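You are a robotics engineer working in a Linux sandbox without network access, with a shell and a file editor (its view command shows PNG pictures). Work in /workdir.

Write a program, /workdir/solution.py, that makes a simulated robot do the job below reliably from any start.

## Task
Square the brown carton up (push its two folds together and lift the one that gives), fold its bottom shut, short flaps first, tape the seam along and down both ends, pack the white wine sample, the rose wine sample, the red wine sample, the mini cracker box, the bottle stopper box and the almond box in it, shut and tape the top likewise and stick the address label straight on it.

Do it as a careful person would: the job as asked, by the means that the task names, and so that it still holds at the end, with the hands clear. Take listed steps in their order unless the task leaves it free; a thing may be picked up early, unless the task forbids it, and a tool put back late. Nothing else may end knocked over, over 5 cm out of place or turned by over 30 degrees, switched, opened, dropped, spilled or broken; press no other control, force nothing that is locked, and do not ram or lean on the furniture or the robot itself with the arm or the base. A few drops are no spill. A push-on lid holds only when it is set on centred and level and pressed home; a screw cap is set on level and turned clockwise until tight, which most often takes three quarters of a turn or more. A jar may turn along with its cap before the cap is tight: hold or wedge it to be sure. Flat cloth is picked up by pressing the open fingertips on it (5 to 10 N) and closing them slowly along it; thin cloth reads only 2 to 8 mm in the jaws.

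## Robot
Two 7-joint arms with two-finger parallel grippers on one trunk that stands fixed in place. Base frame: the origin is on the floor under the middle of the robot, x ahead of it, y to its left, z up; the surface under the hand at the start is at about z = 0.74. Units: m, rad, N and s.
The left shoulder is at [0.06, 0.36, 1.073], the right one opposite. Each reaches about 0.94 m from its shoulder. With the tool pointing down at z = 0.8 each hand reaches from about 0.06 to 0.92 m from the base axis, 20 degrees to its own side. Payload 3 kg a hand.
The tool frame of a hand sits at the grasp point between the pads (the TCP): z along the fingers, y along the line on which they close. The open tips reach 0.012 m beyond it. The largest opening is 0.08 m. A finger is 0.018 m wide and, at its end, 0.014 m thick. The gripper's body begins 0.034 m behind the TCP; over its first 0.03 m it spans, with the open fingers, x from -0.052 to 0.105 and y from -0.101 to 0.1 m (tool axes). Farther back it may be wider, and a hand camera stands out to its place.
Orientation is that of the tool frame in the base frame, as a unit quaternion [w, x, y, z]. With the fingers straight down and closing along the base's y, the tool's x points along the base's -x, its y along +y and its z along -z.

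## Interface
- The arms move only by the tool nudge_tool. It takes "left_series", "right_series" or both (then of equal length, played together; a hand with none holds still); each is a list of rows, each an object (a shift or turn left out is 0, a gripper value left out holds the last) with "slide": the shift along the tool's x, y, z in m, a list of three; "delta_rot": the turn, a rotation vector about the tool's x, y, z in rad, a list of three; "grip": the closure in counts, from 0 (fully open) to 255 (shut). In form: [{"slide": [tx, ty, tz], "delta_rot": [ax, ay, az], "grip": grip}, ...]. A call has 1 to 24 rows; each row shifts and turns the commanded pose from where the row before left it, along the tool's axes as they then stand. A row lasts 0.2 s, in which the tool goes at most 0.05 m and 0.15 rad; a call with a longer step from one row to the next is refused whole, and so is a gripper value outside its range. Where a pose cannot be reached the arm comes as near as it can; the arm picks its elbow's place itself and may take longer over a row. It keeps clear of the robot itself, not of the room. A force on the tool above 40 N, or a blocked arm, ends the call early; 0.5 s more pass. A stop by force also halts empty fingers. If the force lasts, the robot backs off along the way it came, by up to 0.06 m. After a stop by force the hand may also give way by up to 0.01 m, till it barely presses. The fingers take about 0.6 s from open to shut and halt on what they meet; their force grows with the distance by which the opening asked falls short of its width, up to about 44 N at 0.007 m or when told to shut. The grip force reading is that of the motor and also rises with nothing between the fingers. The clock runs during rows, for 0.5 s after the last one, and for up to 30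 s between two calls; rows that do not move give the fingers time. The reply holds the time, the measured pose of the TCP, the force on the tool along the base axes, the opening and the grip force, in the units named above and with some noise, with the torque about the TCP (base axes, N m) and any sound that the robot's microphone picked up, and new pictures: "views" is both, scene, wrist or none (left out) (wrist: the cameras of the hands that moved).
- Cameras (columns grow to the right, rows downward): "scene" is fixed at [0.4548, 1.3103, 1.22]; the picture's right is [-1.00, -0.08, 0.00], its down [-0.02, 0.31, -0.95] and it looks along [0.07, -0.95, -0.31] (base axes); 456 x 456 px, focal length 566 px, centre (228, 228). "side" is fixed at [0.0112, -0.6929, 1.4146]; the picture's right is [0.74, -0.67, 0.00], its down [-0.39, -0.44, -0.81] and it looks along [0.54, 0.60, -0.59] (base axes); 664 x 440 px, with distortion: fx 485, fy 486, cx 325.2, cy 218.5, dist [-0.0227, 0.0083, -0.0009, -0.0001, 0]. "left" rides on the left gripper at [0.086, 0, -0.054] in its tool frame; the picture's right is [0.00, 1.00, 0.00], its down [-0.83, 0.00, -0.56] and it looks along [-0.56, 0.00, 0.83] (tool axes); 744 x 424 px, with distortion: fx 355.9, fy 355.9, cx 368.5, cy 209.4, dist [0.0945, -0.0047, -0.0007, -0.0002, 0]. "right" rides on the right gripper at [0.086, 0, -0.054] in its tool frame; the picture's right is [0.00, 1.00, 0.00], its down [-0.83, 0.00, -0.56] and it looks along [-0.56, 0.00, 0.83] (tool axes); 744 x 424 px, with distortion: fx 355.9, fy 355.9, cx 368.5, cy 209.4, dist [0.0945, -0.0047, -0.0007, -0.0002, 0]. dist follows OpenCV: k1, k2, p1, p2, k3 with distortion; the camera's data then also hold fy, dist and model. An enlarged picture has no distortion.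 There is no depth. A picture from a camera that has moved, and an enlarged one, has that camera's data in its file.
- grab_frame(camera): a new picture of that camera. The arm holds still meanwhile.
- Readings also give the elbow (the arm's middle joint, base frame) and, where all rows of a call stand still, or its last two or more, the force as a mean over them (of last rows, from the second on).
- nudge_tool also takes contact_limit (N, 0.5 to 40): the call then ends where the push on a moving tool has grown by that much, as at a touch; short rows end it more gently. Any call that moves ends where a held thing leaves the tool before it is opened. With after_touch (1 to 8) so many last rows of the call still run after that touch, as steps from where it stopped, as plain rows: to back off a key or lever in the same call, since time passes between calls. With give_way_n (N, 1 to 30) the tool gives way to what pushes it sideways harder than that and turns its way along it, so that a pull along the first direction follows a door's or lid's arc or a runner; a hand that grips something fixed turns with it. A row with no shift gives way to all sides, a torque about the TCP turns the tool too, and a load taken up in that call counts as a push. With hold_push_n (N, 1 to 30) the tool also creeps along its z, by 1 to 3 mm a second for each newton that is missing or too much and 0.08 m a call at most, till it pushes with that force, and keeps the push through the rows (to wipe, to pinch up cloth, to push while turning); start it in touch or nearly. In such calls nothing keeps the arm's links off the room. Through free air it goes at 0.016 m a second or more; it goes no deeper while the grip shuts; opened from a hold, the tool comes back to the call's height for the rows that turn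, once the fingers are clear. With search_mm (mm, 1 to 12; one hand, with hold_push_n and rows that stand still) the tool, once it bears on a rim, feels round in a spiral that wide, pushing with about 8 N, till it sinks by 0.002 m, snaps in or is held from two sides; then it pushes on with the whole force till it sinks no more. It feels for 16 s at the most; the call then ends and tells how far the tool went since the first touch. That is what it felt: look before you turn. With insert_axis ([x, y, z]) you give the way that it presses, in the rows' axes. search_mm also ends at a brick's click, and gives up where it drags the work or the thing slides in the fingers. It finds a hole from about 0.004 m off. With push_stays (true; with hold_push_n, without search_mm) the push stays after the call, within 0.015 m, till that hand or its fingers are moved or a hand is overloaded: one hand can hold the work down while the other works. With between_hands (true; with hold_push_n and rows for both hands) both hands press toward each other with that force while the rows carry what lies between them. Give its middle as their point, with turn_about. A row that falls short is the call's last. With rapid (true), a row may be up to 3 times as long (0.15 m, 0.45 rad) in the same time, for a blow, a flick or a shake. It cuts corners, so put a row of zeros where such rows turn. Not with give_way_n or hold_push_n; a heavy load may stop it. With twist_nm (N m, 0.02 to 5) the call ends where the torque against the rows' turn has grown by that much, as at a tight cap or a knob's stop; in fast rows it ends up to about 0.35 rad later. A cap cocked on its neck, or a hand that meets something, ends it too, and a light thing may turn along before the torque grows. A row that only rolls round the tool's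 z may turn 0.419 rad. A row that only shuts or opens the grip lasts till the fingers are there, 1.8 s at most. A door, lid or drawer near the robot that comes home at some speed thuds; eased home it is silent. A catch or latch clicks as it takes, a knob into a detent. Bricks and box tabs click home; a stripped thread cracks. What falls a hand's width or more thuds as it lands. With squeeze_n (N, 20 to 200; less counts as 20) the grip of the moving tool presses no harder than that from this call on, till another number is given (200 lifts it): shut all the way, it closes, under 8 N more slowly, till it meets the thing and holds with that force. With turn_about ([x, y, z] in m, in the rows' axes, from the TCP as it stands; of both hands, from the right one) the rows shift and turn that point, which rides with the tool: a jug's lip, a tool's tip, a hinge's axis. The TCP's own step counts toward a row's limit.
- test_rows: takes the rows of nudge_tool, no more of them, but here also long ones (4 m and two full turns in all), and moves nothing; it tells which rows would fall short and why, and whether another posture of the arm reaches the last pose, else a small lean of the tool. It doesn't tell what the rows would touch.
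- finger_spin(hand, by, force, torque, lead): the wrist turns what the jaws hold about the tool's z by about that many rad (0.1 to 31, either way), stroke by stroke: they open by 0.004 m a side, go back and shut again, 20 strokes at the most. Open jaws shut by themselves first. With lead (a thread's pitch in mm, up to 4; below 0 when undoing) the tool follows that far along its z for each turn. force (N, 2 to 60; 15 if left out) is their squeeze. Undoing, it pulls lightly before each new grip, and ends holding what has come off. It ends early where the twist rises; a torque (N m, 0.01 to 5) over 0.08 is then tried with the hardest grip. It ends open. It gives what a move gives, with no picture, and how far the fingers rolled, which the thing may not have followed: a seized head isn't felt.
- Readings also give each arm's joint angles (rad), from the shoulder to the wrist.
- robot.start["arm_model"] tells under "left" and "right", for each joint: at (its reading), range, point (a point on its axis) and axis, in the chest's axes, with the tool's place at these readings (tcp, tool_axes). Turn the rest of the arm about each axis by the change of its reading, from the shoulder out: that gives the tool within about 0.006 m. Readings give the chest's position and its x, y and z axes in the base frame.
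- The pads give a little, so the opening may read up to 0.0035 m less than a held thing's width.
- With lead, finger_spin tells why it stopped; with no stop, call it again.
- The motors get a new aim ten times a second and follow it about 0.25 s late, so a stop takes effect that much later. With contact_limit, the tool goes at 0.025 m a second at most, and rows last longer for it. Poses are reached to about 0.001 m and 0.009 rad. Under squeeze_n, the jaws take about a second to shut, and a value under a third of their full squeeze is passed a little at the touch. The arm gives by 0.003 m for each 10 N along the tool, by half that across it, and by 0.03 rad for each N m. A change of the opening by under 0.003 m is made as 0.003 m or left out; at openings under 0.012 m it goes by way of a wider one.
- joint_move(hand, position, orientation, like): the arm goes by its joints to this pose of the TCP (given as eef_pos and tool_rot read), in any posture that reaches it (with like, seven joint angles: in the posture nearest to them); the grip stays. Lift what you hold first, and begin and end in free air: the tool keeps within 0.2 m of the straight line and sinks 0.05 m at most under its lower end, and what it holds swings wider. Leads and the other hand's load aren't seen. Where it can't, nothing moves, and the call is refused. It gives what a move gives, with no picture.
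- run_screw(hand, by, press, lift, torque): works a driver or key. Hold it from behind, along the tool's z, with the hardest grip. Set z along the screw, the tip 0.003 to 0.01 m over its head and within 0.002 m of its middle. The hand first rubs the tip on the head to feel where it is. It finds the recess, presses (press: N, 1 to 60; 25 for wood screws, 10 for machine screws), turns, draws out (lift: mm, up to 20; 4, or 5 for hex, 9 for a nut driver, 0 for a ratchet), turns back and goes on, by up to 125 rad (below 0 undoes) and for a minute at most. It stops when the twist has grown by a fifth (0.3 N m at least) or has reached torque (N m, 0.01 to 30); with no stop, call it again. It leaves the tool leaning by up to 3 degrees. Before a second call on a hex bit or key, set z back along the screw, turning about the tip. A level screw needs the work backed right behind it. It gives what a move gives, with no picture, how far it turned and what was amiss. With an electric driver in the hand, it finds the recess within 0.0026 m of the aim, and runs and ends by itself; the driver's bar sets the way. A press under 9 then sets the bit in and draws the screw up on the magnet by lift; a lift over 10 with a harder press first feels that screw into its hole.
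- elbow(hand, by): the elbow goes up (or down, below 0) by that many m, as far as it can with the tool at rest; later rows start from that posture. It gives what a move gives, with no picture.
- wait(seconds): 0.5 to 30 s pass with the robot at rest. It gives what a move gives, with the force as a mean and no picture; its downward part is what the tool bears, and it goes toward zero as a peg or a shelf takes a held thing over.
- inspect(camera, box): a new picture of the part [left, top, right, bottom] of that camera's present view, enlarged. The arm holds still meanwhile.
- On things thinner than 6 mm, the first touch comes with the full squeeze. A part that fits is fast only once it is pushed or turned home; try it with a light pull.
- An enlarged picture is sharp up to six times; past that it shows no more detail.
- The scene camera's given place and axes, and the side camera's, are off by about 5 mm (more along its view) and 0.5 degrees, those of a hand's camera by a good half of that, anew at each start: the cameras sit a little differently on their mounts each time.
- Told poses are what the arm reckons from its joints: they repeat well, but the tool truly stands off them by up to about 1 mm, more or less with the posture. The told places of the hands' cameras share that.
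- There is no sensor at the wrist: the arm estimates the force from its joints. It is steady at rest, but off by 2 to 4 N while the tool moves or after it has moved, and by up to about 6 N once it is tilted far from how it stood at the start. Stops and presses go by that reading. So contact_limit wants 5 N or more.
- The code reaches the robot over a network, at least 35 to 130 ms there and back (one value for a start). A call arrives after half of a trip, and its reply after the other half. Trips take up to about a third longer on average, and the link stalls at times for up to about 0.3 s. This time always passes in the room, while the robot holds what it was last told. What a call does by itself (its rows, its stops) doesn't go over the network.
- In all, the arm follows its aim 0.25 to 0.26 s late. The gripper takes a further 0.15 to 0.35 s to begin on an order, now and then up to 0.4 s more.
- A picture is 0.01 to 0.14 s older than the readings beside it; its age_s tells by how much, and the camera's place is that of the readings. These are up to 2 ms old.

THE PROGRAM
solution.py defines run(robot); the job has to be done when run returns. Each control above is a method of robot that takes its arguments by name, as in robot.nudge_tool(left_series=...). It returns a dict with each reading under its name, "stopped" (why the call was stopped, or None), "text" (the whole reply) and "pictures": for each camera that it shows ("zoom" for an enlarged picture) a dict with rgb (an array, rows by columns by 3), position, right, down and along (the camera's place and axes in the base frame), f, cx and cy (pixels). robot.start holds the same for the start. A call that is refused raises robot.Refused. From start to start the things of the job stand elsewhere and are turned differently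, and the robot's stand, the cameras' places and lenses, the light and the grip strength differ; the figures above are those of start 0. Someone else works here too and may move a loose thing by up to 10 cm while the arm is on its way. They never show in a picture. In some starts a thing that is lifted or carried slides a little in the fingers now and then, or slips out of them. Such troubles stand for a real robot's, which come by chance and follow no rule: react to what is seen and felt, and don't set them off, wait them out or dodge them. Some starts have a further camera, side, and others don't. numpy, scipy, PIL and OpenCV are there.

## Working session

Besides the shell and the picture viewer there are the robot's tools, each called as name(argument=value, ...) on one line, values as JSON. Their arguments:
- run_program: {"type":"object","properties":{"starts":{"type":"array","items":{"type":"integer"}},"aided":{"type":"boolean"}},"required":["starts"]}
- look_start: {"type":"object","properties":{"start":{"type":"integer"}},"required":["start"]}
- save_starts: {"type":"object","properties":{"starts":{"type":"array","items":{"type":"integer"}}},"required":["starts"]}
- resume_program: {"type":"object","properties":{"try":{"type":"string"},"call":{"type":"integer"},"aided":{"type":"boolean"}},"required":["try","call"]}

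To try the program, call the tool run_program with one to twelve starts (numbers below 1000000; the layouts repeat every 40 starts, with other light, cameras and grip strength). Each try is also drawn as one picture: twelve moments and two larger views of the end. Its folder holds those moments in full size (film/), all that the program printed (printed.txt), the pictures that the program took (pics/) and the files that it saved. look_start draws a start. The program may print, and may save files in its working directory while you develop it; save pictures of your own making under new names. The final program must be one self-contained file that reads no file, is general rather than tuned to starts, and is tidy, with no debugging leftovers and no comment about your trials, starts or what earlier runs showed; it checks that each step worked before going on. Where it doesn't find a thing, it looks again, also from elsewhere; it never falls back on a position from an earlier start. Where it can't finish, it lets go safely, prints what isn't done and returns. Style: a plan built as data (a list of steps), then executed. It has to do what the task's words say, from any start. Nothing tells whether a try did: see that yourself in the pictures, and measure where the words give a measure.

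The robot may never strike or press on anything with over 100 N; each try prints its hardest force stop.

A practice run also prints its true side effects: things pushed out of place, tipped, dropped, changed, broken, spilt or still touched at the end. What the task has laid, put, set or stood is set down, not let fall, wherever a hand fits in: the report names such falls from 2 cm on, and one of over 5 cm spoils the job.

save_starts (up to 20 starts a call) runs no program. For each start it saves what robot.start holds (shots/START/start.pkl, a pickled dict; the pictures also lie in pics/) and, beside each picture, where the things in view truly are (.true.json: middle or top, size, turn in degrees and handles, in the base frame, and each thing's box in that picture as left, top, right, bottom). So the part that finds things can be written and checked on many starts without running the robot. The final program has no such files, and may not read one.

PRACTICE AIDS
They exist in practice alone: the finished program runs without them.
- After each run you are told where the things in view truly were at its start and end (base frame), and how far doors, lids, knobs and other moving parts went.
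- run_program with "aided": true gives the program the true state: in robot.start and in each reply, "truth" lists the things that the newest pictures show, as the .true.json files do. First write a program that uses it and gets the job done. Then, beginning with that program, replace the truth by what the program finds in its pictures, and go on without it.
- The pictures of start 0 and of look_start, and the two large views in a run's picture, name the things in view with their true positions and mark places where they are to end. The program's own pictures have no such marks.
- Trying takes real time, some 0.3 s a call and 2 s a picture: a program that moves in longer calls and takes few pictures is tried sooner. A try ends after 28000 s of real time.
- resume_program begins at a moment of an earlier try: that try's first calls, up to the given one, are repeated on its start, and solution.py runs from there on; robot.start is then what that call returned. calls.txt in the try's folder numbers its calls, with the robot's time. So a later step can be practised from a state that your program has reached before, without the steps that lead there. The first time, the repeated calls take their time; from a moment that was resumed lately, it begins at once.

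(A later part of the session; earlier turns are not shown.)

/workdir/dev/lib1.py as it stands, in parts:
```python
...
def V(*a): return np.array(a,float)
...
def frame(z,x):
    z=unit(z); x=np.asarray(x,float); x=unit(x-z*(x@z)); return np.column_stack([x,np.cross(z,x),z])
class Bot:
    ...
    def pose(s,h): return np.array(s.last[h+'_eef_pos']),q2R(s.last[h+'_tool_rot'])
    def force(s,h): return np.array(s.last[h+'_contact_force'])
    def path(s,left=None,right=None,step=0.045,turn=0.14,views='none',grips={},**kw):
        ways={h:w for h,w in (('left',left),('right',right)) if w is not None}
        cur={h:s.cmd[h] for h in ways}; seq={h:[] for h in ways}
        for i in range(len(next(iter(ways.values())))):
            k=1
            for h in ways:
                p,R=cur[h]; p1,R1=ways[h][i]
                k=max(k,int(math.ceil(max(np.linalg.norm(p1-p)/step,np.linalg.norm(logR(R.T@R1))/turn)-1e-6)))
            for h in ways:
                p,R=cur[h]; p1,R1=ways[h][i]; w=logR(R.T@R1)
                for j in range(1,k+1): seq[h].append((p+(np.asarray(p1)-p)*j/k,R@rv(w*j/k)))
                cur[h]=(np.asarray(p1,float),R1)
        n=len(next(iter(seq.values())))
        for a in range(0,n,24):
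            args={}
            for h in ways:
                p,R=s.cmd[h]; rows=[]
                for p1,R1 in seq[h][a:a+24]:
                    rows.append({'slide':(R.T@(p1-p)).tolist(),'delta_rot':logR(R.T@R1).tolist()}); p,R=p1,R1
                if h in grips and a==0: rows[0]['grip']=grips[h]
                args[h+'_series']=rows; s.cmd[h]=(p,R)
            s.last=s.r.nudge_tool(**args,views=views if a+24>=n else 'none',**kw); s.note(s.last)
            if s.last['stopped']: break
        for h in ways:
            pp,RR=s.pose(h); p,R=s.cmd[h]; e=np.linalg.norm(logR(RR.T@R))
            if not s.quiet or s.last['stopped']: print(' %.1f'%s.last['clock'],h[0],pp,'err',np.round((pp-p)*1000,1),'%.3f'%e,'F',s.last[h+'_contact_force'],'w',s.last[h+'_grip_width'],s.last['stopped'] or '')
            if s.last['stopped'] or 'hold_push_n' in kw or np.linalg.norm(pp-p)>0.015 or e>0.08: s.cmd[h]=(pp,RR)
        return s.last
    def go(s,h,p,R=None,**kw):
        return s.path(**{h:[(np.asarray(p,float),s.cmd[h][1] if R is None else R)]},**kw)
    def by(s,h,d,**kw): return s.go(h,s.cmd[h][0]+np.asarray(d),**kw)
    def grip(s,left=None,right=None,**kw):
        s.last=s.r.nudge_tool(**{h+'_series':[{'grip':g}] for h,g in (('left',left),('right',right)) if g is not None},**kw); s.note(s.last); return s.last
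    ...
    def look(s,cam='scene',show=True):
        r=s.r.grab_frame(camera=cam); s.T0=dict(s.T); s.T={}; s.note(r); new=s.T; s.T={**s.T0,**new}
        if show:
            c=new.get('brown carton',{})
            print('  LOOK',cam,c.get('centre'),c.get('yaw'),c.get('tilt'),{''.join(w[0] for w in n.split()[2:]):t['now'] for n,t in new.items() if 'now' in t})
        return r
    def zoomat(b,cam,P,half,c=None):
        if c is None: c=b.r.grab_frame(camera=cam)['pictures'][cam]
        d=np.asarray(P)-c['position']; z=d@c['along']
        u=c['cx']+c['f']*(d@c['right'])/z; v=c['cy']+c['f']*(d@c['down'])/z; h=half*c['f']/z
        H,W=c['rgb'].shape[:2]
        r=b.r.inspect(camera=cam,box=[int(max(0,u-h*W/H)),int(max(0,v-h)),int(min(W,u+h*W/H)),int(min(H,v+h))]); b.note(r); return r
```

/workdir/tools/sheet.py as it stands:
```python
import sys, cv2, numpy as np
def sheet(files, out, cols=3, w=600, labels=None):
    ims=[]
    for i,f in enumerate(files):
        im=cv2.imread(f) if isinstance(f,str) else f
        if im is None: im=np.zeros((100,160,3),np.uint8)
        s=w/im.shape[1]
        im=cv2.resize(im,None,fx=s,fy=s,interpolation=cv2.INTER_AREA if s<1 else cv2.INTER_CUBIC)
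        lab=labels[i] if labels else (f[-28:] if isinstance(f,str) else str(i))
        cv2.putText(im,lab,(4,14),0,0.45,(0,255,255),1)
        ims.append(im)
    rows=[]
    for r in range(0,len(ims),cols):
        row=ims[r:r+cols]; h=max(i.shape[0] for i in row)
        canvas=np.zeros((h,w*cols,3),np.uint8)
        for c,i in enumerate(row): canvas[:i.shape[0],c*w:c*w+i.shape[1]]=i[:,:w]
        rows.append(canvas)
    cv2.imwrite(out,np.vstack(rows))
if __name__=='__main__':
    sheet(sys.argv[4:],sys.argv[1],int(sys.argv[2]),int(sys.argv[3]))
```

View /workdir/runs/005_start0/film.png

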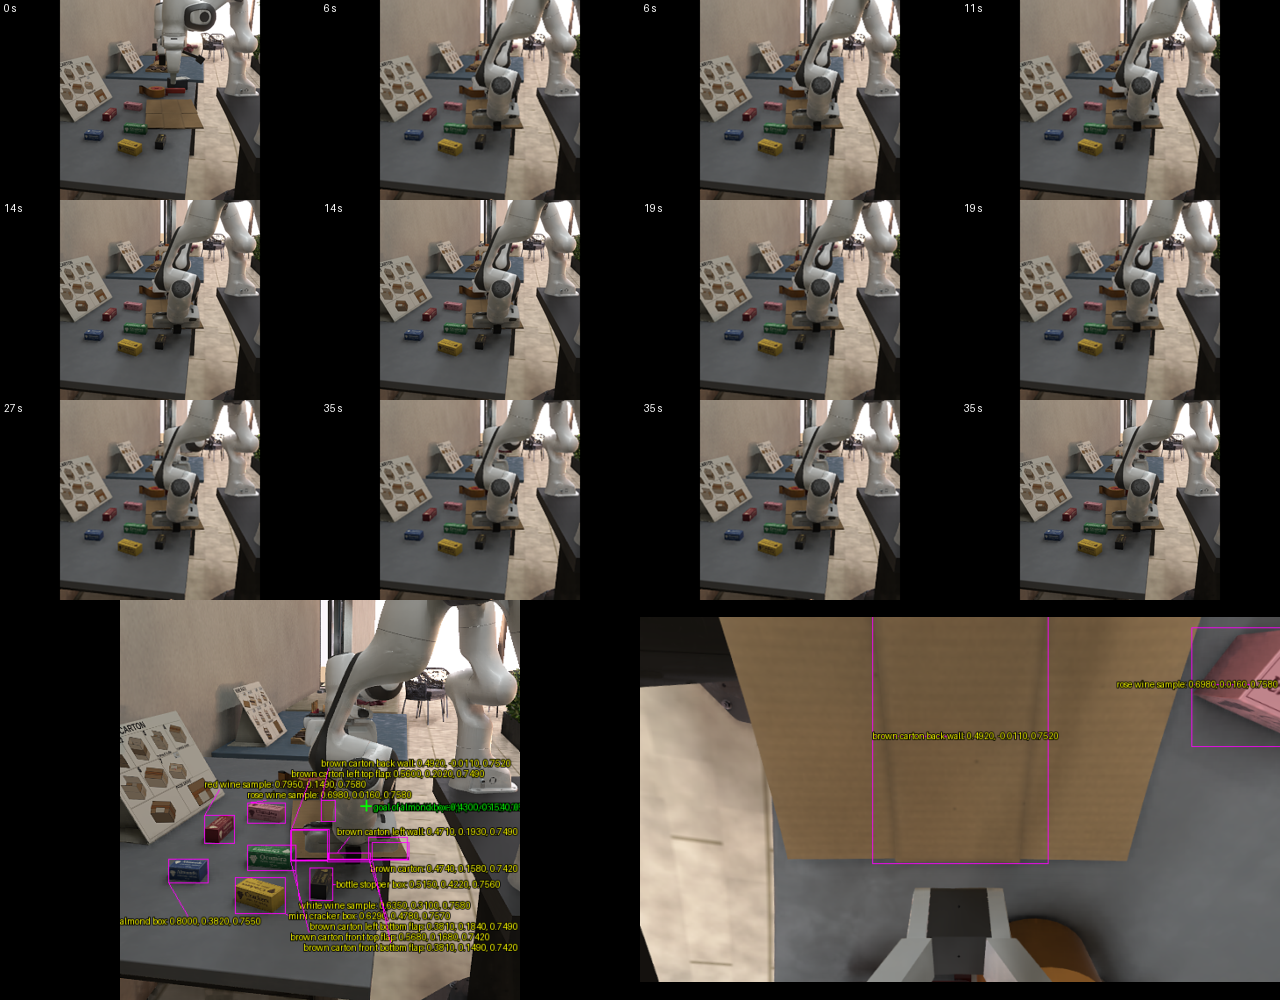

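```bash
cd /workdir; python3 - <<'EOF'
s=open('dev/lib1.py').read()
s=s.replace("def q2R","""_LOG=open('log.txt','w'); _print=print
def print(*a): _print(*a,file=_LOG,flush=True)
def q2R""",1)
s=s.replace("s.last['stopped'] or '')\n            if","(s.last['stopped'] or '')[:90].replace('stopped in','').replace('the force on the tool',''))\n            if")
open('dev/lib1.py','w').write(s)
EOF
cat > dev/e3.py <<'EOF'
def run(robot):
    b=Bot(robot)
    c=b.T['brown carton']; a=D(c['yaw']); X=V(math.cos(a),math.sin(a),0); Y=np.cross(Z,X); C=V(*c['centre'][:2],0.74)
    b.grip(255,255)
    FL=C-0.12*X; FR=C+0.29*X; PV=C+0.12*X+0.003*Z
    tl=D(20); tr=D(5)
    RL=frame(-Z*math.cos(tl)+X*math.sin(tl),X)
    RR=frame(-Z*math.cos(tr)-X*math.sin(tr),-X)
    hl=0.012*math.cos(tl)+0.009*math.sin(tl)+0.001; hr=0.012*math.cos(tr)+0.009*math.sin(tr)+0.001
    b.path(left=[(FL-0.025*X+0.15*Z,RL)],right=[(FR+0.025*X+0.15*Z,RR)])
    b.path(left=[(FL-0.025*X+0.03*Z,RL)],right=[(FR+0.025*X+0.03*Z,RR)])
    b.path(left=[(FL-0.025*X+hl*Z,RL)],right=[(FR+0.025*X+hr*Z,RR)],step=0.004)
    b.by('left',0.011*X,step=0.004)
    b.by('right',-0.04*X,contact_limit=8,step=0.002)
    b.look('right')
    for i in range(3):
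        b.by('right',-0.002*X); b.look('right'); print(b.force('left'))
    p0=b.cmd['right'][0]; off=p0-(PV+0.17*(X*math.cos(D(2))+Z*math.sin(D(2)))); print('off',off@X,off@Z)
    def arc(t): return (PV+0.17*(X*math.cos(D(t))+Z*math.sin(D(t)))+off-Z*0.01*min(1,(t/60)**2),RR)
    for lo,hi in ((2,4),(4,10),(10,30),(30,60),(60,90)):
        b.path(right=[arc(t) for t in np.linspace(lo,hi,9)[1:]]); print(b.force('left'))
        b.look('side')
    b.by('right',0.03*X); b.look('side')
    b.by('right',0.05*X); b.look('side')
    robot.wait(seconds=5); b.look('side')
EOF
cat dev/lib1.py dev/e3.py > solution.py
```

```text
(no output)
```

run_program(starts=[0], aided=true)

```text
start 0: the program ran to its end; ended at 36 s after 29 calls; force stops 1, the hardest at 49 N; side effects: parcel left is still touched; picture: runs/006_start0/film.png
truly, at the start (base frame, m): brown carton middle [0.475, 0.146, 0.742], turned -84.0 degrees; white wine sample middle [0.635, 0.31, 0.758], turned -8.0 degrees; brown carton inside top [0.431, 0.142, 0.828], turned -84.0 degrees; rose wine sample middle [0.698, 0.016, 0.758], turned 163.0 degrees; red wine sample middle [0.795, 0.149, 0.758], turned -98.0 degrees; mini cracker box middle [0.629, 0.478, 0.757], turned -26.0 degrees; bottle stopper box middle [0.515, 0.422, 0.756], turned 83.0 degrees; almond box middle [0.8, 0.382, 0.755], turned 174.0 degrees; address label middle [0.428, -0.456, 0.815], turned -63.0 degrees; brown carton back wall middle [0.492, -0.023, 0.752], turned to 178.0 degrees (shut 90.0, open 0.0); brown carton back top flap middle [0.585, -0.013, 0.752], turned to 0.0 degrees (shut 90.0, open 0.0); brown carton right top flap middle [0.585, -0.049, 0.745], turned to -0.0 degrees (shut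 90.0, open 0.0); brown carton right wall middle [0.495, -0.058, 0.745], turned to 2.0 degrees (shut 90.0, open 0.0); brown carton back bottom flap middle [0.399, -0.032, 0.752], turned to 0.0 degrees (shut 90.0, open 0.0); brown carton right bottom flap middle [0.406, -0.066, 0.745], turned to -0.0 degrees (shut 90.0, open 0.0); brown carton front top flap middle [0.569, 0.156, 0.742], turned to 0.0 degrees (shut 90.0, open 0.0)
truly, at the end (base frame, m): brown carton middle [0.472, 0.185, 0.742], turned -85.0 degrees; white wine sample middle [0.638, 0.321, 0.758], turned -19.0 degrees; brown carton inside top [0.428, 0.181, 0.828], turned -85.0 degrees; rose wine sample middle [0.698, 0.016, 0.758], turned 163.0 degrees; red wine sample middle [0.795, 0.149, 0.758], turned -98.0 degrees; mini cracker box middle [0.629, 0.478, 0.757], turned -26.0 degrees; bottle stopper box middle [0.515, 0.422, 0.756], turned 83.0 degrees; almond box middle [0.8, 0.382, 0.755], turned 174.0 degrees; address label middle [0.428, -0.456, 0.815], turned -63.0 degrees; brown carton left wall middle [0.469, 0.22, 0.749], turned to 2.0 degrees (shut 90.0, open 0.0); brown carton left bottom flap middle [0.38, 0.212, 0.749], turned to 0.1 degrees (shut 90.0, open 0.0); brown carton left top flap middle [0.559, 0.228, 0.749], turned to 0.1 degrees (shut 90.0, open 0.0); brown carton front bottom flap middle [0.379, 0.176, 0.742], turned to 0.0 degrees (shut 90.0, open 0.0); brown carton front top flap middle [0.566, 0.193, 0.742], turned to 0.1 degrees (shut 90.0, open 0.0); brown carton right wall middle [0.491, -0.02, 0.745], turned to 2.0 degrees (shut 90.0, open 0.0); brown carton back wall middle [0.488, 0.016, 0.752], turned to 178.0 degrees (shut 90.0, open 0.0)
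truly, parts that move: brown carton back wall turns from 90 (shut) to 0 (open) degrees: 178 at the start, 178 to 178 on the way, 178 at the end; brown carton back top flap turns from 90 (shut) to 0 (open) degrees: 0 at the start, 0 to 0 on the way, 0 at the end; brown carton right top flap turns from 90 (shut) to 0 (open) degrees: -0 at the start, -0 to -0 on the way, -0 at the end; brown carton right wall turns from 90 (shut) to 0 (open) degrees: 2 at the start, 2 to 2 on the way, 2 at the end; brown carton back bottom flap turns from 90 (shut) to 0 (open) degrees: 0 at the start, 0 to 0 on the way, 0 at the end; brown carton right bottom flap turns from 90 (shut) to 0 (open) degrees: -0 at the start, -0 to -0 on the way, -0 at the end; brown carton front top flap turns from 90 (shut) to 0 (open) degrees: 0 at the start, 0 to 0.1 on the way, 0.1 at the end; brown carton left wall turns from 90 (shut) to 0 (open) degrees: 2 at the start, 2 to 2 on the way, 2 at the end
```

```bash
cd /workdir; cat $(ls -d runs/* | tail -1)/log.txt
```

```text
 4.9 l [0.4595 0.29   0.8897] err [-0.3 -0.2 -0.3] 0.006 F [-0.1, 1.2, -2.7] w 0.0 
 4.9 r [ 0.5085 -0.1673  0.8899] err [ 0.6 -0.  -0.1] 0.006 F [-0.2, 0.6, 0.6] w 0.0 
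 6.1 l [0.4595 0.2901 0.7696] err [-0.3 -0.1 -0.4] 0.002 F [-1.3, 2.9, -1.5] w 0.0 
 6.1 r [ 0.5076 -0.1673  0.7702] err [-0.3 -0.   0.2] 0.003 F [0.4, 0.4, 0.3] w 0.0 
 7.8 l [0.4596 0.2899 0.7553] err [-0.2 -0.3 -0.1] 0.002 F [0.6, 0.1, 1.0] w 0.0 
 7.8 r [ 0.5082 -0.1667  0.7541] err [0.3 0.6 0.4] 0.004 F [0.1, 1.0, 0.4] w 0.0 
 9.1 l [0.4608 0.2794 0.7555] err [-0.2  0.1  0.1] 0.002 F [-1.7, 2.0, -2.1] w 0.0 
 12.4 r [ 0.5063 -0.1464  0.7542] err [  2.6 -18.9   0.5] 0.004 F [0.8, 0.1, 0.8] w 0.0  row 14 (right hand):  changed by as much as was asked; the
  LOOK right [0.475, 0.152, 0.742] -84.0 0 {'lw': 2.0, 'rw': 2.0, 'lbf': 0.0, 'bw': 178.0, 'rtf': -0.0, 'ltf': 0.0}
 13.5 r [ 0.5054 -0.1456  0.7541] err [-0.7 -1.2 -0.1] 0.000 F [0.8, -1.9, 1.2] w 0.0 
  LOOK right [0.475, 0.153, 0.742] -84.0 0 {'rw': 2.0, 'lw': 2.0, 'bw': 178.0, 'lbf': 0.0, 'rtf': -0.0, 'rbf': -0.0}
[-1.1  3.3 -0.1]
 14.5 r [ 0.5059 -0.1444  0.7542] err [ 0. -2.  0.] 0.003 F [0.7, -3.6, 1.1] w 0.0 
  LOOK right [0.475, 0.153, 0.742] -84.0 0 {'lw': 2.0, 'rw': 2.0, 'bw': 178.0, 'lbf': 0.0, 'rtf': -0.0, 'ltf': 0.0}
[-0.8  3.8 -0.9]
 15.5 r [ 0.5061 -0.1431  0.7541] err [ 0.4 -2.7 -0.1] 0.004 F [1.0, -5.7, 1.2] w 0.0 
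  LOOK right [0.475, 0.155, 0.742] -84.0 0 {'lw': 2.0, 'rw': 2.0, 'lbf': 0.0, 'bw': 178.0, 'rtf': -0.0, 'ltf': 0.0}
[-1.6  5.8  0. ]
off -0.0018264974872856407 0.005267085560574869
 17.9 r [ 0.5057 -0.1425  0.7594] err [ 0.1 -2.4 -0.7] 0.005 F [1.3, -4.1, -0.5] w 0.0 
[-1.4  6.8  0.3]
  LOOK side [0.475, 0.155, 0.743] -84.0 1 {'lw': 2.0, 'lbf': 0.0, 'bw': 178.0, 'ltf': 0.0, 'rbf': -0.0, 'fbf': 0.0}
 20.3 r [ 0.5047 -0.141   0.777 ] err [-0.7 -3.  -0.5] 0.005 F [0.6, -5.4, -0.4] w 0.0 
[-2.1  7.2  1.5]
  LOOK side [0.475, 0.156, 0.748] -84.0 3 {'lw': 2.0, 'rw': 2.0, 'lbf': 0.0, 'ltf': 0.0, 'bw': 178.0, 'rbf': -0.0}
 22.7 r [ 0.5046 -0.1245  0.8314] err [ 1.3 -6.6  0.6] 0.007 F [2.6, -17.0, 1.3] w 0.0 
[-2.2 14.7  4. ]
  LOOK side [0.474, 0.167, 0.764] -84.0 11 {'lw': 2.0, 'rw': 2.0, 'lbf': 0.0, 'ltf': 0.0, 'bw': 178.0, 'rbf': -0.0, 'fbf': 0.0}
 24.8 r [ 0.5043 -0.0961  0.8743] err [  7.5 -40.1 -11.2] 0.018 F [1.3, 1.0, 0.9] w 0.0013  row 7 (right hand):  passed its limit at 49 N (the reading
[1.9 2.2 0.7]
  LOOK side [0.472, 0.184, 0.742] -85.0 0 {'lw': 2.0, 'lbf': 0.1, 'ltf': 0.1, 'fbf': 0.0, 'ftf': 0.1, 'rw': 2.0, 'bw': 178.0}
 27.4 r [0.4885 0.028  0.9092] err [ 0.6 -0.5  0.9] 0.009 F [0.5, 0.9, -0.3] w 0.0 
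[-0.5  0.3  0.4]
  LOOK side [0.472, 0.185, 0.742] -85.0 0 {'lw': 2.0, 'lbf': 0.1, 'ltf': 0.1, 'fbf': 0.0, 'ftf': 0.1, 'bw': 178.0, 'rw': 2.0}
 28.4 r [ 0.4907 -0.0014  0.9088] err [-0.3 -0.1  0.5] 0.004 F [0.1, 1.5, 0.0] w 0.0 
  LOOK side [0.472, 0.185, 0.742] -85.0 0 {'lw': 2.0, 'lbf': 0.1, 'ltf': 0.1, 'fbf': 0.0, 'ftf': 0.1, 'bw': 178.0, 'rw': 2.0}
 29.7 r [ 0.4956 -0.0517  0.9088] err [-0.7 -0.7  0.5] 0.005 F [0.1, 0.9, -0.7] w 0.0 
  LOOK side [0.472, 0.185, 0.742] -85.0 0 {'lw': 2.0, 'lbf': 0.1, 'ltf': 0.1, 'fbf': 0.0, 'ftf': 0.1, 'rw': 2.0, 'bw': 178.0}
  LOOK side [0.472, 0.185, 0.742] -85.0 0 {'lw': 2.0, 'lbf': 0.1, 'ltf': 0.1, 'fbf': 0.0, 'ftf': 0.1, 'rw': 2.0, 'bw': 178.0}
```

```bash
cd /workdir; cat > dev/e3.py <<'EOF'
def run(robot):
    b=Bot(robot)
    c=b.T['brown carton']; a=D(c['yaw']); X=V(math.cos(a),math.sin(a),0); Y=np.cross(Z,X); C=V(*c['centre'][:2],0.74)
    b.grip(255,255)
    FL=C-0.12*X; FR=C+0.29*X; PV=C+0.12*X+0.003*Z
    tl=D(4); tr=D(0)
    RL=frame(-Z*math.cos(tl)+X*math.sin(tl),X)
    RR=frame(-Z*math.cos(tr)-X*math.sin(tr),-X)
    hl=0.012*math.cos(tl)+0.009*math.sin(tl)-0.0005; hr=0.012*math.cos(tr)+0.009*math.sin(tr)+0.001
    b.path(left=[(FL-0.025*X+0.15*Z,RL)],right=[(FR+0.025*X+0.15*Z,RR)])
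    b.path(left=[(FL-0.025*X+0.03*Z,RL)],right=[(FR+0.025*X+0.03*Z,RR)])
    b.path(left=[(FL-0.015*X+hl*Z,RL)],right=[(FR+0.025*X+hr*Z,RR)],step=0.004)
    b.zoomat('left',b.pose('left')[0]-0.01*Z,0.02)
    b.by('right',-0.04*X,contact_limit=8,step=0.002)
    b.look('right')
    b.zoomat('right',b.pose('right')[0]-0.01*Z,0.02)
    for i in range(5):
        b.by('right',-0.005*X+0.002*Z,step=0.002); b.look('right'); print(b.force('left'),b.pose('left')[0])
        if b.T['brown carton back wall']['now']<177: break
    p0=b.pose('right')[0]; t0=180-b.T['brown carton back wall']['now']
    pt=lambda t: 0.17*(X*math.cos(D(t))+Z*math.sin(D(t)))
    def arc(t): return (p0+pt(t)-pt(t0)-Z*0.01*min(1,(t/60)**2)-0.002*X,RR)
    if t0>3:
      for lo,hi in ((t0,30),(30,60),(60,90)):
        b.path(right=[arc(t) for t in np.linspace(lo,hi,9)[1:]]); print(b.force('left'))
        b.look('side')
      b.by('right',0.03*X); b.look('side')
      b.by('right',0.05*X); b.look('side')
      robot.wait(seconds=5); b.look('side')
EOF
cat dev/lib1.py dev/e3.py > solution.py
```

```text
(no output)
```

run_program(starts=[0], aided=true)

```text
start 0: the program ran to its end; ended at 30 s after 28 calls; force stops 2, the hardest at 70 N; side effects: none; picture: runs/007_start0/film.png
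truly, at the start (base frame, m): brown carton middle [0.475, 0.146, 0.742], turned -84.0 degrees; white wine sample middle [0.635, 0.31, 0.758], turned -8.0 degrees; brown carton inside top [0.431, 0.142, 0.828], turned -84.0 degrees; rose wine sample middle [0.698, 0.016, 0.758], turned 163.0 degrees; red wine sample middle [0.795, 0.149, 0.758], turned -98.0 degrees; mini cracker box middle [0.629, 0.478, 0.757], turned -26.0 degrees; bottle stopper box middle [0.515, 0.422, 0.756], turned 83.0 degrees; almond box middle [0.8, 0.382, 0.755], turned 174.0 degrees; address label middle [0.428, -0.456, 0.815], turned -63.0 degrees; brown carton back wall middle [0.492, -0.023, 0.752], turned to 178.0 degrees (shut 90.0, open 0.0); brown carton back top flap middle [0.585, -0.013, 0.752], turned to 0.0 degrees (shut 90.0, open 0.0); brown carton right top flap middle [0.585, -0.049, 0.745], turned to -0.0 degrees (shut 90.0, open 0.0); brown carton right wall middle [0.495, -0.058, 0.745], turned to 2.0 degrees (shut 90.0, open 0.0); brown carton back bottom flap middle [0.399, -0.032, 0.752], turned to 0.0 degrees (shut 90.0, open 0.0); brown carton right bottom flap middle [0.406, -0.066, 0.745], turned to -0.0 degrees (shut 90.0, open 0.0); brown carton front top flap middle [0.569, 0.156, 0.742], turned to 0.0 degrees (shut 90.0, open 0.0)
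truly, at the end (base frame, m): brown carton middle [0.467, 0.172, 0.742], turned -84.0 degrees; white wine sample middle [0.636, 0.314, 0.758], turned -12.0 degrees; brown carton inside top [0.422, 0.167, 0.828], turned -84.0 degrees; rose wine sample middle [0.698, 0.016, 0.758], turned 163.0 degrees; red wine sample middle [0.795, 0.149, 0.758], turned -98.0 degrees; mini cracker box middle [0.629, 0.478, 0.757], turned -26.0 degrees; bottle stopper box middle [0.515, 0.422, 0.756], turned 83.0 degrees; almond box middle [0.8, 0.382, 0.755], turned 174.0 degrees; address label middle [0.428, -0.456, 0.815], turned -63.0 degrees; brown carton left wall middle [0.463, 0.207, 0.755], turned to 6.0 degrees (shut 90.0, open 0.0); brown carton left top flap middle [0.552, 0.217, 0.754], turned to 0.4 degrees (shut 90.0, open 0.0); brown carton left bottom flap middle [0.373, 0.197, 0.755], turned to -0.0 degrees (shut 90.0, open 0.0); brown carton front top flap middle [0.56, 0.182, 0.742], turned to 0.1 degrees (shut 90.0, open 0.0); red tape gun middle [0.553, -0.257, 0.769], turned 6.0 degrees; brown carton front bottom flap middle [0.374, 0.162, 0.742], turned to 0.1 degrees (shut 90.0, open 0.0); brown carton right wall middle [0.49, -0.032, 0.751], turned to 6.0 degrees (shut 90.0, open 0.0)
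truly, parts that move: brown carton back wall turns from 90 (shut) to 0 (open) degrees: 178 at the start, 137.2 to 178 on the way, 174 at the end; brown carton back top flap turns from 90 (shut) to 0 (open) degrees: 0 at the start, 0 to 0 on the way, 0 at the end; brown carton right top flap turns from 90 (shut) to 0 (open) degrees: -0 at the start, -0 to -0 on the way, -0 at the end; brown carton right wall turns from 90 (shut) to 0 (open) degrees: 2 at the start, 2 to 42.9 on the way, 6 at the end; brown carton back bottom flap turns from 90 (shut) to 0 (open) degrees: 0 at the start, 0 to 0 on the way, 0 at the end; brown carton right bottom flap turns from 90 (shut) to 0 (open) degrees: -0 at the start, -0 to -0 on the way, -0 at the end; brown carton front top flap turns from 90 (shut) to 0 (open) degrees: 0 at the start, 0 to 0.1 on the way, 0.1 at the end; brown carton left wall turns from 90 (shut) to 0 (open) degrees: 2 at the start, 2 to 42.9 on the way, 6 at the end
```

```bash
cd /workdir; R=$(ls -d runs/* | tail -1); cat $R/log.txt; python3 tools/sheet.py view/a.png 2 600 $R/pics/*zoom.png $(ls $R/pics/*side.png | tail -4)
```

```text
 4.7 l [0.4592 0.2902 0.8903] err [-0.6 -0.   0.3] 0.006 F [-0.5, 1.3, -2.0] w 0.0 
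 4.7 r [ 0.5077 -0.167   0.89  ] err [-0.2  0.3  0. ] 0.003 F [-0.1, 1.2, 1.8] w 0.0 
 6.0 l [0.4596 0.2902 0.7696] err [-0.2 -0.  -0.4] 0.004 F [-1.5, 0.7, -2.8] w 0.0 
 6.0 r [ 0.5085 -0.1679  0.7703] err [ 0.6 -0.6  0.3] 0.002 F [0.7, 0.9, 0.3] w 0.0 
 7.9 l [0.4604 0.2799 0.7528] err [-0.5 -0.4  0.7] 0.002 F [-2.7, 3.0, 3.1] w 0.0 
 7.9 r [ 0.5079 -0.1674  0.754 ] err [-0.  -0.1  1. ] 0.002 F [0.4, 1.1, 0.4] w 0.0 
 11.6 r [ 0.5061 -0.1445  0.7541] err [  2.4 -17.    1.1] 0.003 F [0.1, -0.2, 1.3] w 0.0  row 14 (right hand):  changed by as much as was asked; the
  LOOK right [0.474, 0.152, 0.742] -84.0 0 {'rw': 2.0, 'lw': 2.0, 'bw': 178.0, 'rtf': -0.0, 'ltf': 0.0, 'lbf': 0.0}
 13.3 r [ 0.5052 -0.1427  0.755 ] err [-0.4 -3.2 -1.1] 0.004 F [1.1, -6.4, 0.1] w 0.0 
  LOOK right [0.474, 0.154, 0.742] -84.0 0 {'rw': 2.0, 'lw': 2.0, 'bw': 178.0, 'rtf': -0.0, 'lbf': 0.0, 'ltf': 0.0}
[-0.4  8.5 -0.4] [0.4602 0.2831 0.7527]
 14.7 r [ 0.5054 -0.1404  0.7565] err [ 0.3 -5.8 -1.6] 0.008 F [1.2, -12.3, 0.0] w 0.0 
  LOOK right [0.474, 0.157, 0.742] -84.0 0 {'rw': 2.0, 'lw': 2.0, 'bw': 178.0, 'rtf': -0.0, 'lbf': 0.0, 'ltf': 0.0, 'rbf': -0.0}
[-1.4 12.4 -0.3] [0.4599 0.2852 0.7528]
 16.1 r [ 0.5046 -0.138   0.7587] err [ 0.1 -8.4 -1.4] 0.013 F [1.9, -18.7, 0.7] w 0.0 
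  LOOK right [0.473, 0.159, 0.742] -84.0 0 {'rw': 3.1, 'lw': 3.1, 'bw': 176.9, 'rtf': -0.0, 'lbf': 0.0, 'ltf': 0.0, 'rbf': -0.0}
[-0.3 20.  -1.1] [0.4597 0.2874 0.7529]
 18.5 r [ 0.5024 -0.1193  0.8334] err [ 0.4 -5.7  1.4] 0.008 F [3.0, -12.4, 5.6] w 0.0 
[ 0.5 15.1 -3.1]
  LOOK side [0.473, 0.156, 0.742] -84.0 0 {'lw': 30.4, 'rw': 30.4, 'lbf': 0.0, 'ltf': 0.0, 'bw': 149.6, 'rtf': -0.0, 'rbf': -0.0}
 20.4 r [ 0.5002 -0.0983  0.8649] err [  4.7 -46.6 -21.8] 0.023 F [0.3, -2.1, 0.9] w 0.0  row 6 (left hand):  passed its limit at 62 N (the readings
[-0.2  3.8  0.3]
  LOOK side [0.469, 0.157, 0.744] -83.0 1 {'lw': 40.6, 'rw': 40.6, 'ltf': 0.0, 'lbf': 0.0, 'rtf': -0.0, 'bw': 139.4, 'rbf': -0.0}
 21.8 r [ 0.4997 -0.0771  0.8791] err [  13.1 -109.9  -30.4] 0.033 F [0.8, -2.4, 1.3] w 0.0  row 3 (left hand):  passed its limit at 70 N (the readings
[1.8 4.3 1.4]
  LOOK side [0.469, 0.171, 0.747] -83.0 3 {'lw': 42.7, 'rw': 42.7, 'ltf': 0.5, 'lbf': 0.0, 'rtf': -0.0, 'bw': 137.3, 'rbf': -0.0}
 22.8 r [ 0.5021 -0.1059  0.8796] err [-0.7  1.   0.5] 0.003 F [0.0, 1.2, -0.1] w 0.0 
  LOOK side [0.467, 0.172, 0.742] -84.0 0 {'lw': 6.0, 'ltf': 0.4, 'lbf': -0.0, 'ftf': 0.1, 'rw': 6.0, 'bw': 174.0, 'fbf': 0.1}
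 24.0 r [ 0.5071 -0.1557  0.8796] err [-1.   1.   0.5] 0.006 F [0.4, 1.8, 0.4] w 0.0 
  LOOK side [0.467, 0.172, 0.742] -84.0 0 {'lw': 6.0, 'ltf': 0.4, 'lbf': -0.0, 'ftf': 0.1, 'fbf': 0.1, 'rw': 6.0}
  LOOK side [0.467, 0.172, 0.742] -84.0 0 {'lw': 6.0, 'ltf': 0.4, 'lbf': -0.0, 'ftf': 0.1, 'fbf': 0.1, 'rw': 6.0}
```

View /workdir/view/a.png

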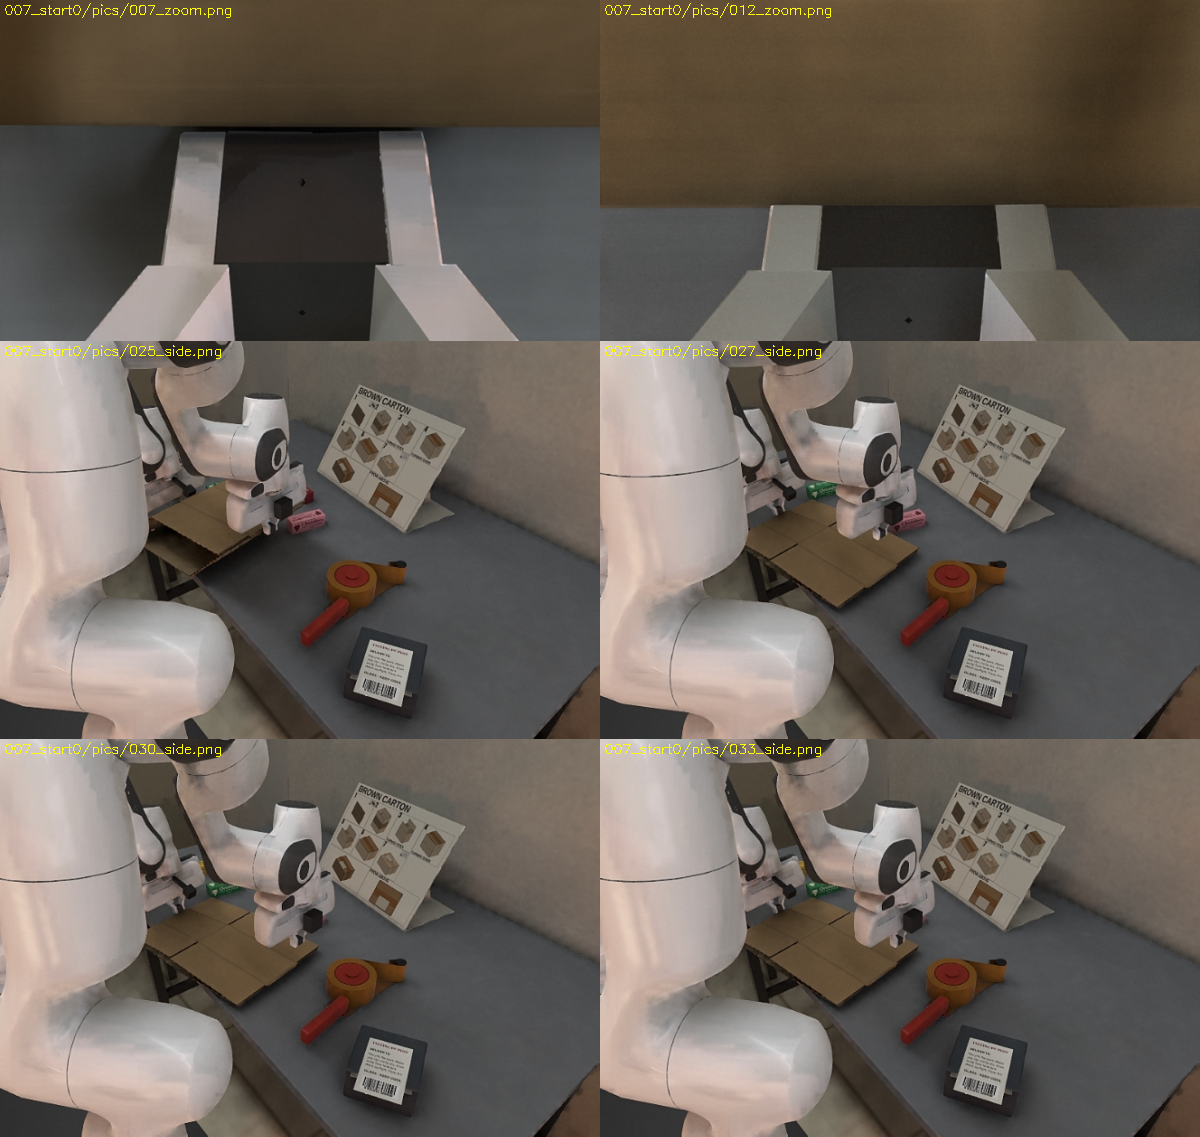

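```bash
cd /workdir
cat > dev/e3.py <<'EOF'
def run(robot):
    b=Bot(robot)
    c=b.T['brown carton']; a=D(c['yaw']); X=V(math.cos(a),math.sin(a),0); Y=np.cross(Z,X); C=V(*c['centre'][:2],0.74)
    b.grip(255,255)
    FL=C-0.12*X; FR=C+0.29*X
    def RL(t): return frame(-Z*math.cos(D(t))+X*math.sin(D(t)),X*math.cos(D(t))+Z*math.sin(D(t)))
    RR=frame(-Z,-X)
    b.path(left=[(FL-0.025*X+0.15*Z,RL(3))],right=[(FR+0.025*X+0.15*Z,RR)])
    b.path(left=[(FL-0.025*X+0.03*Z,RL(3))],right=[(FR+0.025*X+0.03*Z,RR)])
    b.path(left=[(FL-0.015*X+0.012*Z,RL(3))],right=[(FR+0.025*X+0.013*Z,RR)],step=0.004)
    b.by('right',-0.04*X,contact_limit=8,step=0.002)
    b.by('right',-0.016*X+0.006*Z,step=0.002)
    p0=b.pose('right')[0]; t0=3
    u=lambda t: X*math.cos(D(t))+Z*math.sin(D(t))
    n=lambda t: -X*math.sin(D(t))+Z*math.cos(D(t))
    b.path(right=[(p0+0.17*(u(t)-u(t0))-X*0.008*(1-t/34),RR) for t in np.linspace(3,32,10)[1:]])
    b.look('right'); print(b.force('left'),b.pose('left')[0])
    c=b.T['brown carton']; C=V(*c['centre'][:2],0.74); FL=C-0.12*X+0.003*Z; PV=C+0.12*X+0.003*Z
    print('left tcp rel',(b.pose('left')[0]-FL)@X,(b.pose('left')[0]-FL)@Z,'right rel',(b.pose('right')[0]-PV-0.17*u(32))@X,(b.pose('right')[0]-PV-0.17*u(32))@Z)
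    def right(t):
        tr=max(0,t-85)
        return (PV+0.17*u(t)+0.0115*X+Z*np.interp(t,[32,60,90],[0.006,-0.002,-0.008]),RR)
    def left(t,gap=0.0):
        beta=max(3,t-28); s=np.interp(t,[32,45,90,130],[0.0,0.01,0.07,0.08]); R=RL(beta)
        tip=FL+s*u(t)+(0.004+gap)*n(t)
        return (tip-0.012*R[:,2]-0.009*R[:,0],R)
    ts=np.linspace(32,90,15)[1:]
    b.path(right=[right(t) for t in ts[:6]],left=[left(t) for t in ts[:6]]); b.look('side')
    b.path(right=[right(t) for t in ts[6:]],left=[left(t) for t in ts[6:]]); b.look('side')
    b.path(right=[right(t) for t in np.linspace(90,70,8)]); b.look('side')
    for top in (105,120,130):
        b.go('left',*left(top))
        b.path(right=[right(t) for t in np.linspace(70,top,16)]); b.look('side')
        b.path(right=[right(t) for t in np.linspace(top,70,16)]); b.look('side')
    robot.wait(seconds=10); b.look('side')
EOF
cat dev/lib1.py dev/e3.py > solution.py
```

```text
(no output)
```

run_program(starts=[0], aided=true)

```text
start 0: the program ran to its end; ended at 62 s after 31 calls; force stops 0; side effects: none; picture: runs/008_start0/film.png
truly, at the start (base frame, m): brown carton middle [0.475, 0.146, 0.742], turned -84.0 degrees; white wine sample middle [0.635, 0.31, 0.758], turned -8.0 degrees; brown carton inside top [0.431, 0.142, 0.828], turned -84.0 degrees; rose wine sample middle [0.698, 0.016, 0.758], turned 163.0 degrees; red wine sample middle [0.795, 0.149, 0.758], turned -98.0 degrees; mini cracker box middle [0.629, 0.478, 0.757], turned -26.0 degrees; bottle stopper box middle [0.515, 0.422, 0.756], turned 83.0 degrees; almond box middle [0.8, 0.382, 0.755], turned 174.0 degrees; address label middle [0.428, -0.456, 0.815], turned -63.0 degrees; brown carton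 back wall middle [0.492, -0.023, 0.752], turned to 178.0 degrees (shut 90.0, open 0.0); brown carton back top flap middle [0.585, -0.013, 0.752], turned to 0.0 degrees (shut 90.0, open 0.0); brown carton right top flap middle [0.585, -0.049, 0.745], turned to -0.0 degrees (shut 90.0, open 0.0); brown carton right wall middle [0.495, -0.058, 0.745], turned to 2.0 degrees (shut 90.0, open 0.0); brown carton back bottom flap middle [0.399, -0.032, 0.752], turned to 0.0 degrees (shut 90.0, open 0.0); brown carton right bottom flap middle [0.406, -0.066, 0.745], turned to -0.0 degrees (shut 90.0, open 0.0); brown carton front top flap middle [0.569, 0.156, 0.742], turned to 0.0 degrees (shut 90.0, open 0.0)
truly, at the end (base frame, m): brown carton middle [0.469, 0.19, 0.761], turned -84.0 degrees; white wine sample middle [0.635, 0.31, 0.758], turned -8.0 degrees; brown carton inside top [0.426, 0.171, 0.847], turned -84.0 degrees; rose wine sample middle [0.698, 0.016, 0.758], turned 163.0 degrees; red wine sample middle [0.795, 0.149, 0.758], turned -98.0 degrees; mini cracker box middle [0.629, 0.478, 0.757], turned -26.0 degrees; bottle stopper box middle [0.515, 0.422, 0.756], turned 83.0 degrees; almond box middle [0.8, 0.382, 0.755], turned 174.0 degrees; address label middle [0.428, -0.456, 0.815], turned -63.0 degrees; brown carton back wall middle [0.486, 0.029, 0.816], turned to 153.0 degrees (shut 90.0, open 0.0); brown carton left wall middle [0.465, 0.228, 0.811], turned to 27.0 degrees (shut 90.0, open 0.0); brown carton right wall middle [0.49, -0.009, 0.767], turned to 27.0 degrees (shut 90.0, open 0.0); brown carton back top flap middle [0.579, 0.038, 0.816], turned to 0.0 degrees (shut 90.0, open 0.0); brown carton back bottom flap middle [0.392, 0.019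, 0.816], turned to 0.0 degrees (shut 90.0, open 0.0); brown carton left top flap middle [0.554, 0.237, 0.811], turned to 0.0 degrees (shut 90.0, open 0.0); brown carton left bottom flap middle [0.375, 0.218, 0.811], turned to 0.0 degrees (shut 90.0, open 0.0)
truly, parts that move: brown carton back wall turns from 90 (shut) to 0 (open) degrees: 178 at the start, 78.6 to 178 on the way, 153 at the end; brown carton back top flap turns from 90 (shut) to 0 (open) degrees: 0 at the start, 0 to 0 on the way, 0 at the end; brown carton right top flap turns from 90 (shut) to 0 (open) degrees: -0 at the start, -0 to -0 on the way, -0 at the end; brown carton right wall turns from 90 (shut) to 0 (open) degrees: 2 at the start, 2 to 101.4 on the way, 27 at the end; brown carton back bottom flap turns from 90 (shut) to 0 (open) degrees: 0 at the start, 0 to 0 on the way, 0 at the end; brown carton right bottom flap turns from 90 (shut) to 0 (open) degrees: -0 at the start, -0 to -0 on the way, -0 at the end; brown carton front top flap turns from 90 (shut) to 0 (open) degrees: 0 at the start, 0 to 0.5 on the way, 0.5 at the end; brown carton left wall turns from 90 (shut) to 0 (open) degrees: 2 at the start, 2 to 101.4 on the way, 27 at the end
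```

```bash
cd /workdir; R=$(ls -d runs/* | tail -1); tail -n +7 $R/log.txt; python3 tools/sheet.py view/a.png 3 440 $(ls $R/pics/*side.png | tail -9)
```

```text
 11.4 r [ 0.5051 -0.1433  0.7539] err [  1.4 -15.8   0.9] 0.002 F [1.1, -0.7, 1.2] w 0.0  row 14 (right hand):  changed by as much as was asked; the
 13.9 r [ 0.5041 -0.1361  0.7579] err [ 0.7 -8.7 -2. ] 0.014 F [2.2, -21.4, 0.1] w 0.0 
 16.4 r [ 0.5031 -0.1147  0.8399] err [ 1.7 -4.5  0.8] 0.006 F [1.2, -8.6, 3.5] w 0.0 
  LOOK right [0.473, 0.157, 0.742] -84.0 0 {'lw': 32.7, 'rw': 32.7, 'ltf': 0.0, 'lbf': 0.0, 'bw': 147.3, 'rtf': -0.0, 'rbf': -0.0}
[-2.4 14.4 -0.7] [0.4599 0.2869 0.7525]
left tcp rel -0.010557717077144955 0.009499999999999953 right rel 0.009189729369323857 0.006813725080355146
 18.4 l [0.4604 0.2819 0.7735] err [0.2 2.7 0.5] 0.004 F [-0.7, 5.1, -5.6] w 0.0 
 18.4 r [ 0.4974 -0.0672  0.8841] err [ 0.9 -1.  -0.1] 0.002 F [0.6, -2.0, 1.8] w 0.0 
  LOOK side [0.473, 0.149, 0.755] -84.0 6 {'rw': 65.7, 'lw': 65.7, 'rtf': -0.0, 'ltf': 0.0, 'rbf': -0.0, 'lbf': 0.0, 'bw': 114.3}
 20.8 l [0.4583 0.2979 0.811 ] err [-0.2  2.8  0.3] 0.003 F [0.4, 1.1, -5.9] w 0.0 
 20.8 r [0.4872 0.0259 0.9067] err [ 0.5 -0.3  1.7] 0.003 F [2.0, -0.9, 3.0] w 0.0 
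  LOOK side [0.471, 0.17, 0.777] -84.0 17 {'rw': 101.3, 'lw': 101.3, 'rtf': -0.0, 'rbf': -0.0, 'ltf': 0.0, 'lbf': 0.0, 'bw': 78.7}
 23.1 r [ 0.4934 -0.0326  0.8988] err [ 0.6 -1.   0.1] 0.003 F [0.2, 0.5, 1.0] w 0.0 
  LOOK side [0.471, 0.169, 0.779] -84.0 16 {'rw': 79.5, 'lw': 79.5, 'rtf': -0.0, 'rbf': -0.0, 'ltf': 0.0, 'lbf': 0.0, 'bw': 100.5}
 24.4 l [0.4563 0.3155 0.8081] err [-0.3  2.7  1. ] 0.005 F [-0.1, 3.7, -5.7] w 0.0 
 28.2 r [0.4828 0.0697 0.8998] err [ 0.7 -0.3  0.6] 0.002 F [-0.1, -0.4, 0.1] w 0.0 
  LOOK side [0.469, 0.19, 0.761] -84.0 9 {'lw': 27.0, 'bw': 153.0, 'ltf': 0.0, 'lbf': 0.0, 'btf': 0.0, 'bbf': 0.0, 'rw': 27.0}
 32.2 r [ 0.4935 -0.0317  0.8987] err [ 0.7 -0.1 -0. ] 0.003 F [1.2, 1.9, 0.7] w 0.0 
  LOOK side [0.469, 0.19, 0.761] -84.0 9 {'lw': 27.0, 'bw': 153.0, 'ltf': 0.0, 'lbf': 0.0, 'rw': 27.0, 'btf': 0.0, 'bbf': 0.0}
 33.5 l [0.4542 0.332  0.7989] err [-0.6  2.1  0.2] 0.007 F [-0.2, 0.0, -5.8] w 0.0 
 37.4 r [0.4784 0.1106 0.8823] err [ 0.5 -0.2  0.1] 0.002 F [0.9, -0.9, 1.5] w 0.0 
  LOOK side [0.469, 0.19, 0.761] -84.0 9 {'bw': 153.0, 'lw': 27.0, 'ltf': 0.0, 'lbf': 0.0, 'btf': 0.0, 'bbf': 0.0, 'rw': 27.0}
 41.5 r [ 0.4935 -0.0315  0.8985] err [ 0.7  0.1 -0.2] 0.003 F [-0.5, 1.8, 0.2] w 0.0 
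  LOOK side [0.469, 0.19, 0.761] -84.0 9 {'bw': 153.0, 'lw': 27.0, 'rw': 27.0, 'btf': 0.0, 'ltf': 0.0, 'lbf': 0.0, 'bbf': 0.0}
 42.6 l [0.4543 0.3339 0.7987] err [ 0.6 -6.4  8.3] 0.142 F [-0.6, 3.8, -4.9] w 0.0  row 2 (left hand): the arm was blocked (hand on something outside); the command
 46.5 r [0.4765 0.1347 0.8647] err [ 1.2 -0.2 -0.5] 0.002 F [0.0, 0.0, 1.4] w 0.0 
  LOOK side [0.469, 0.19, 0.761] -84.0 9 {'lw': 27.0, 'bw': 153.0, 'ltf': 0.0, 'lbf': 0.0, 'btf': 0.0, 'ftf': 0.5, 'bbf': 0.0}
 50.5 r [ 0.4937 -0.0325  0.8983] err [ 0.9 -0.9 -0.4] 0.003 F [-0.1, 2.1, 0.3] w 0.0 
  LOOK side [0.469, 0.19, 0.761] -84.0 9 {'bw': 153.0, 'lw': 27.0, 'rw': 27.0, 'btf': 0.0, 'bbf': 0.0, 'ltf': 0.0, 'lbf': 0.0}
  LOOK side [0.469, 0.19, 0.761] -84.0 9 {'bw': 153.0, 'lw': 27.0, 'rw': 27.0, 'btf': 0.0, 'bbf': 0.0, 'ltf': 0.0, 'lbf': 0.0}
```

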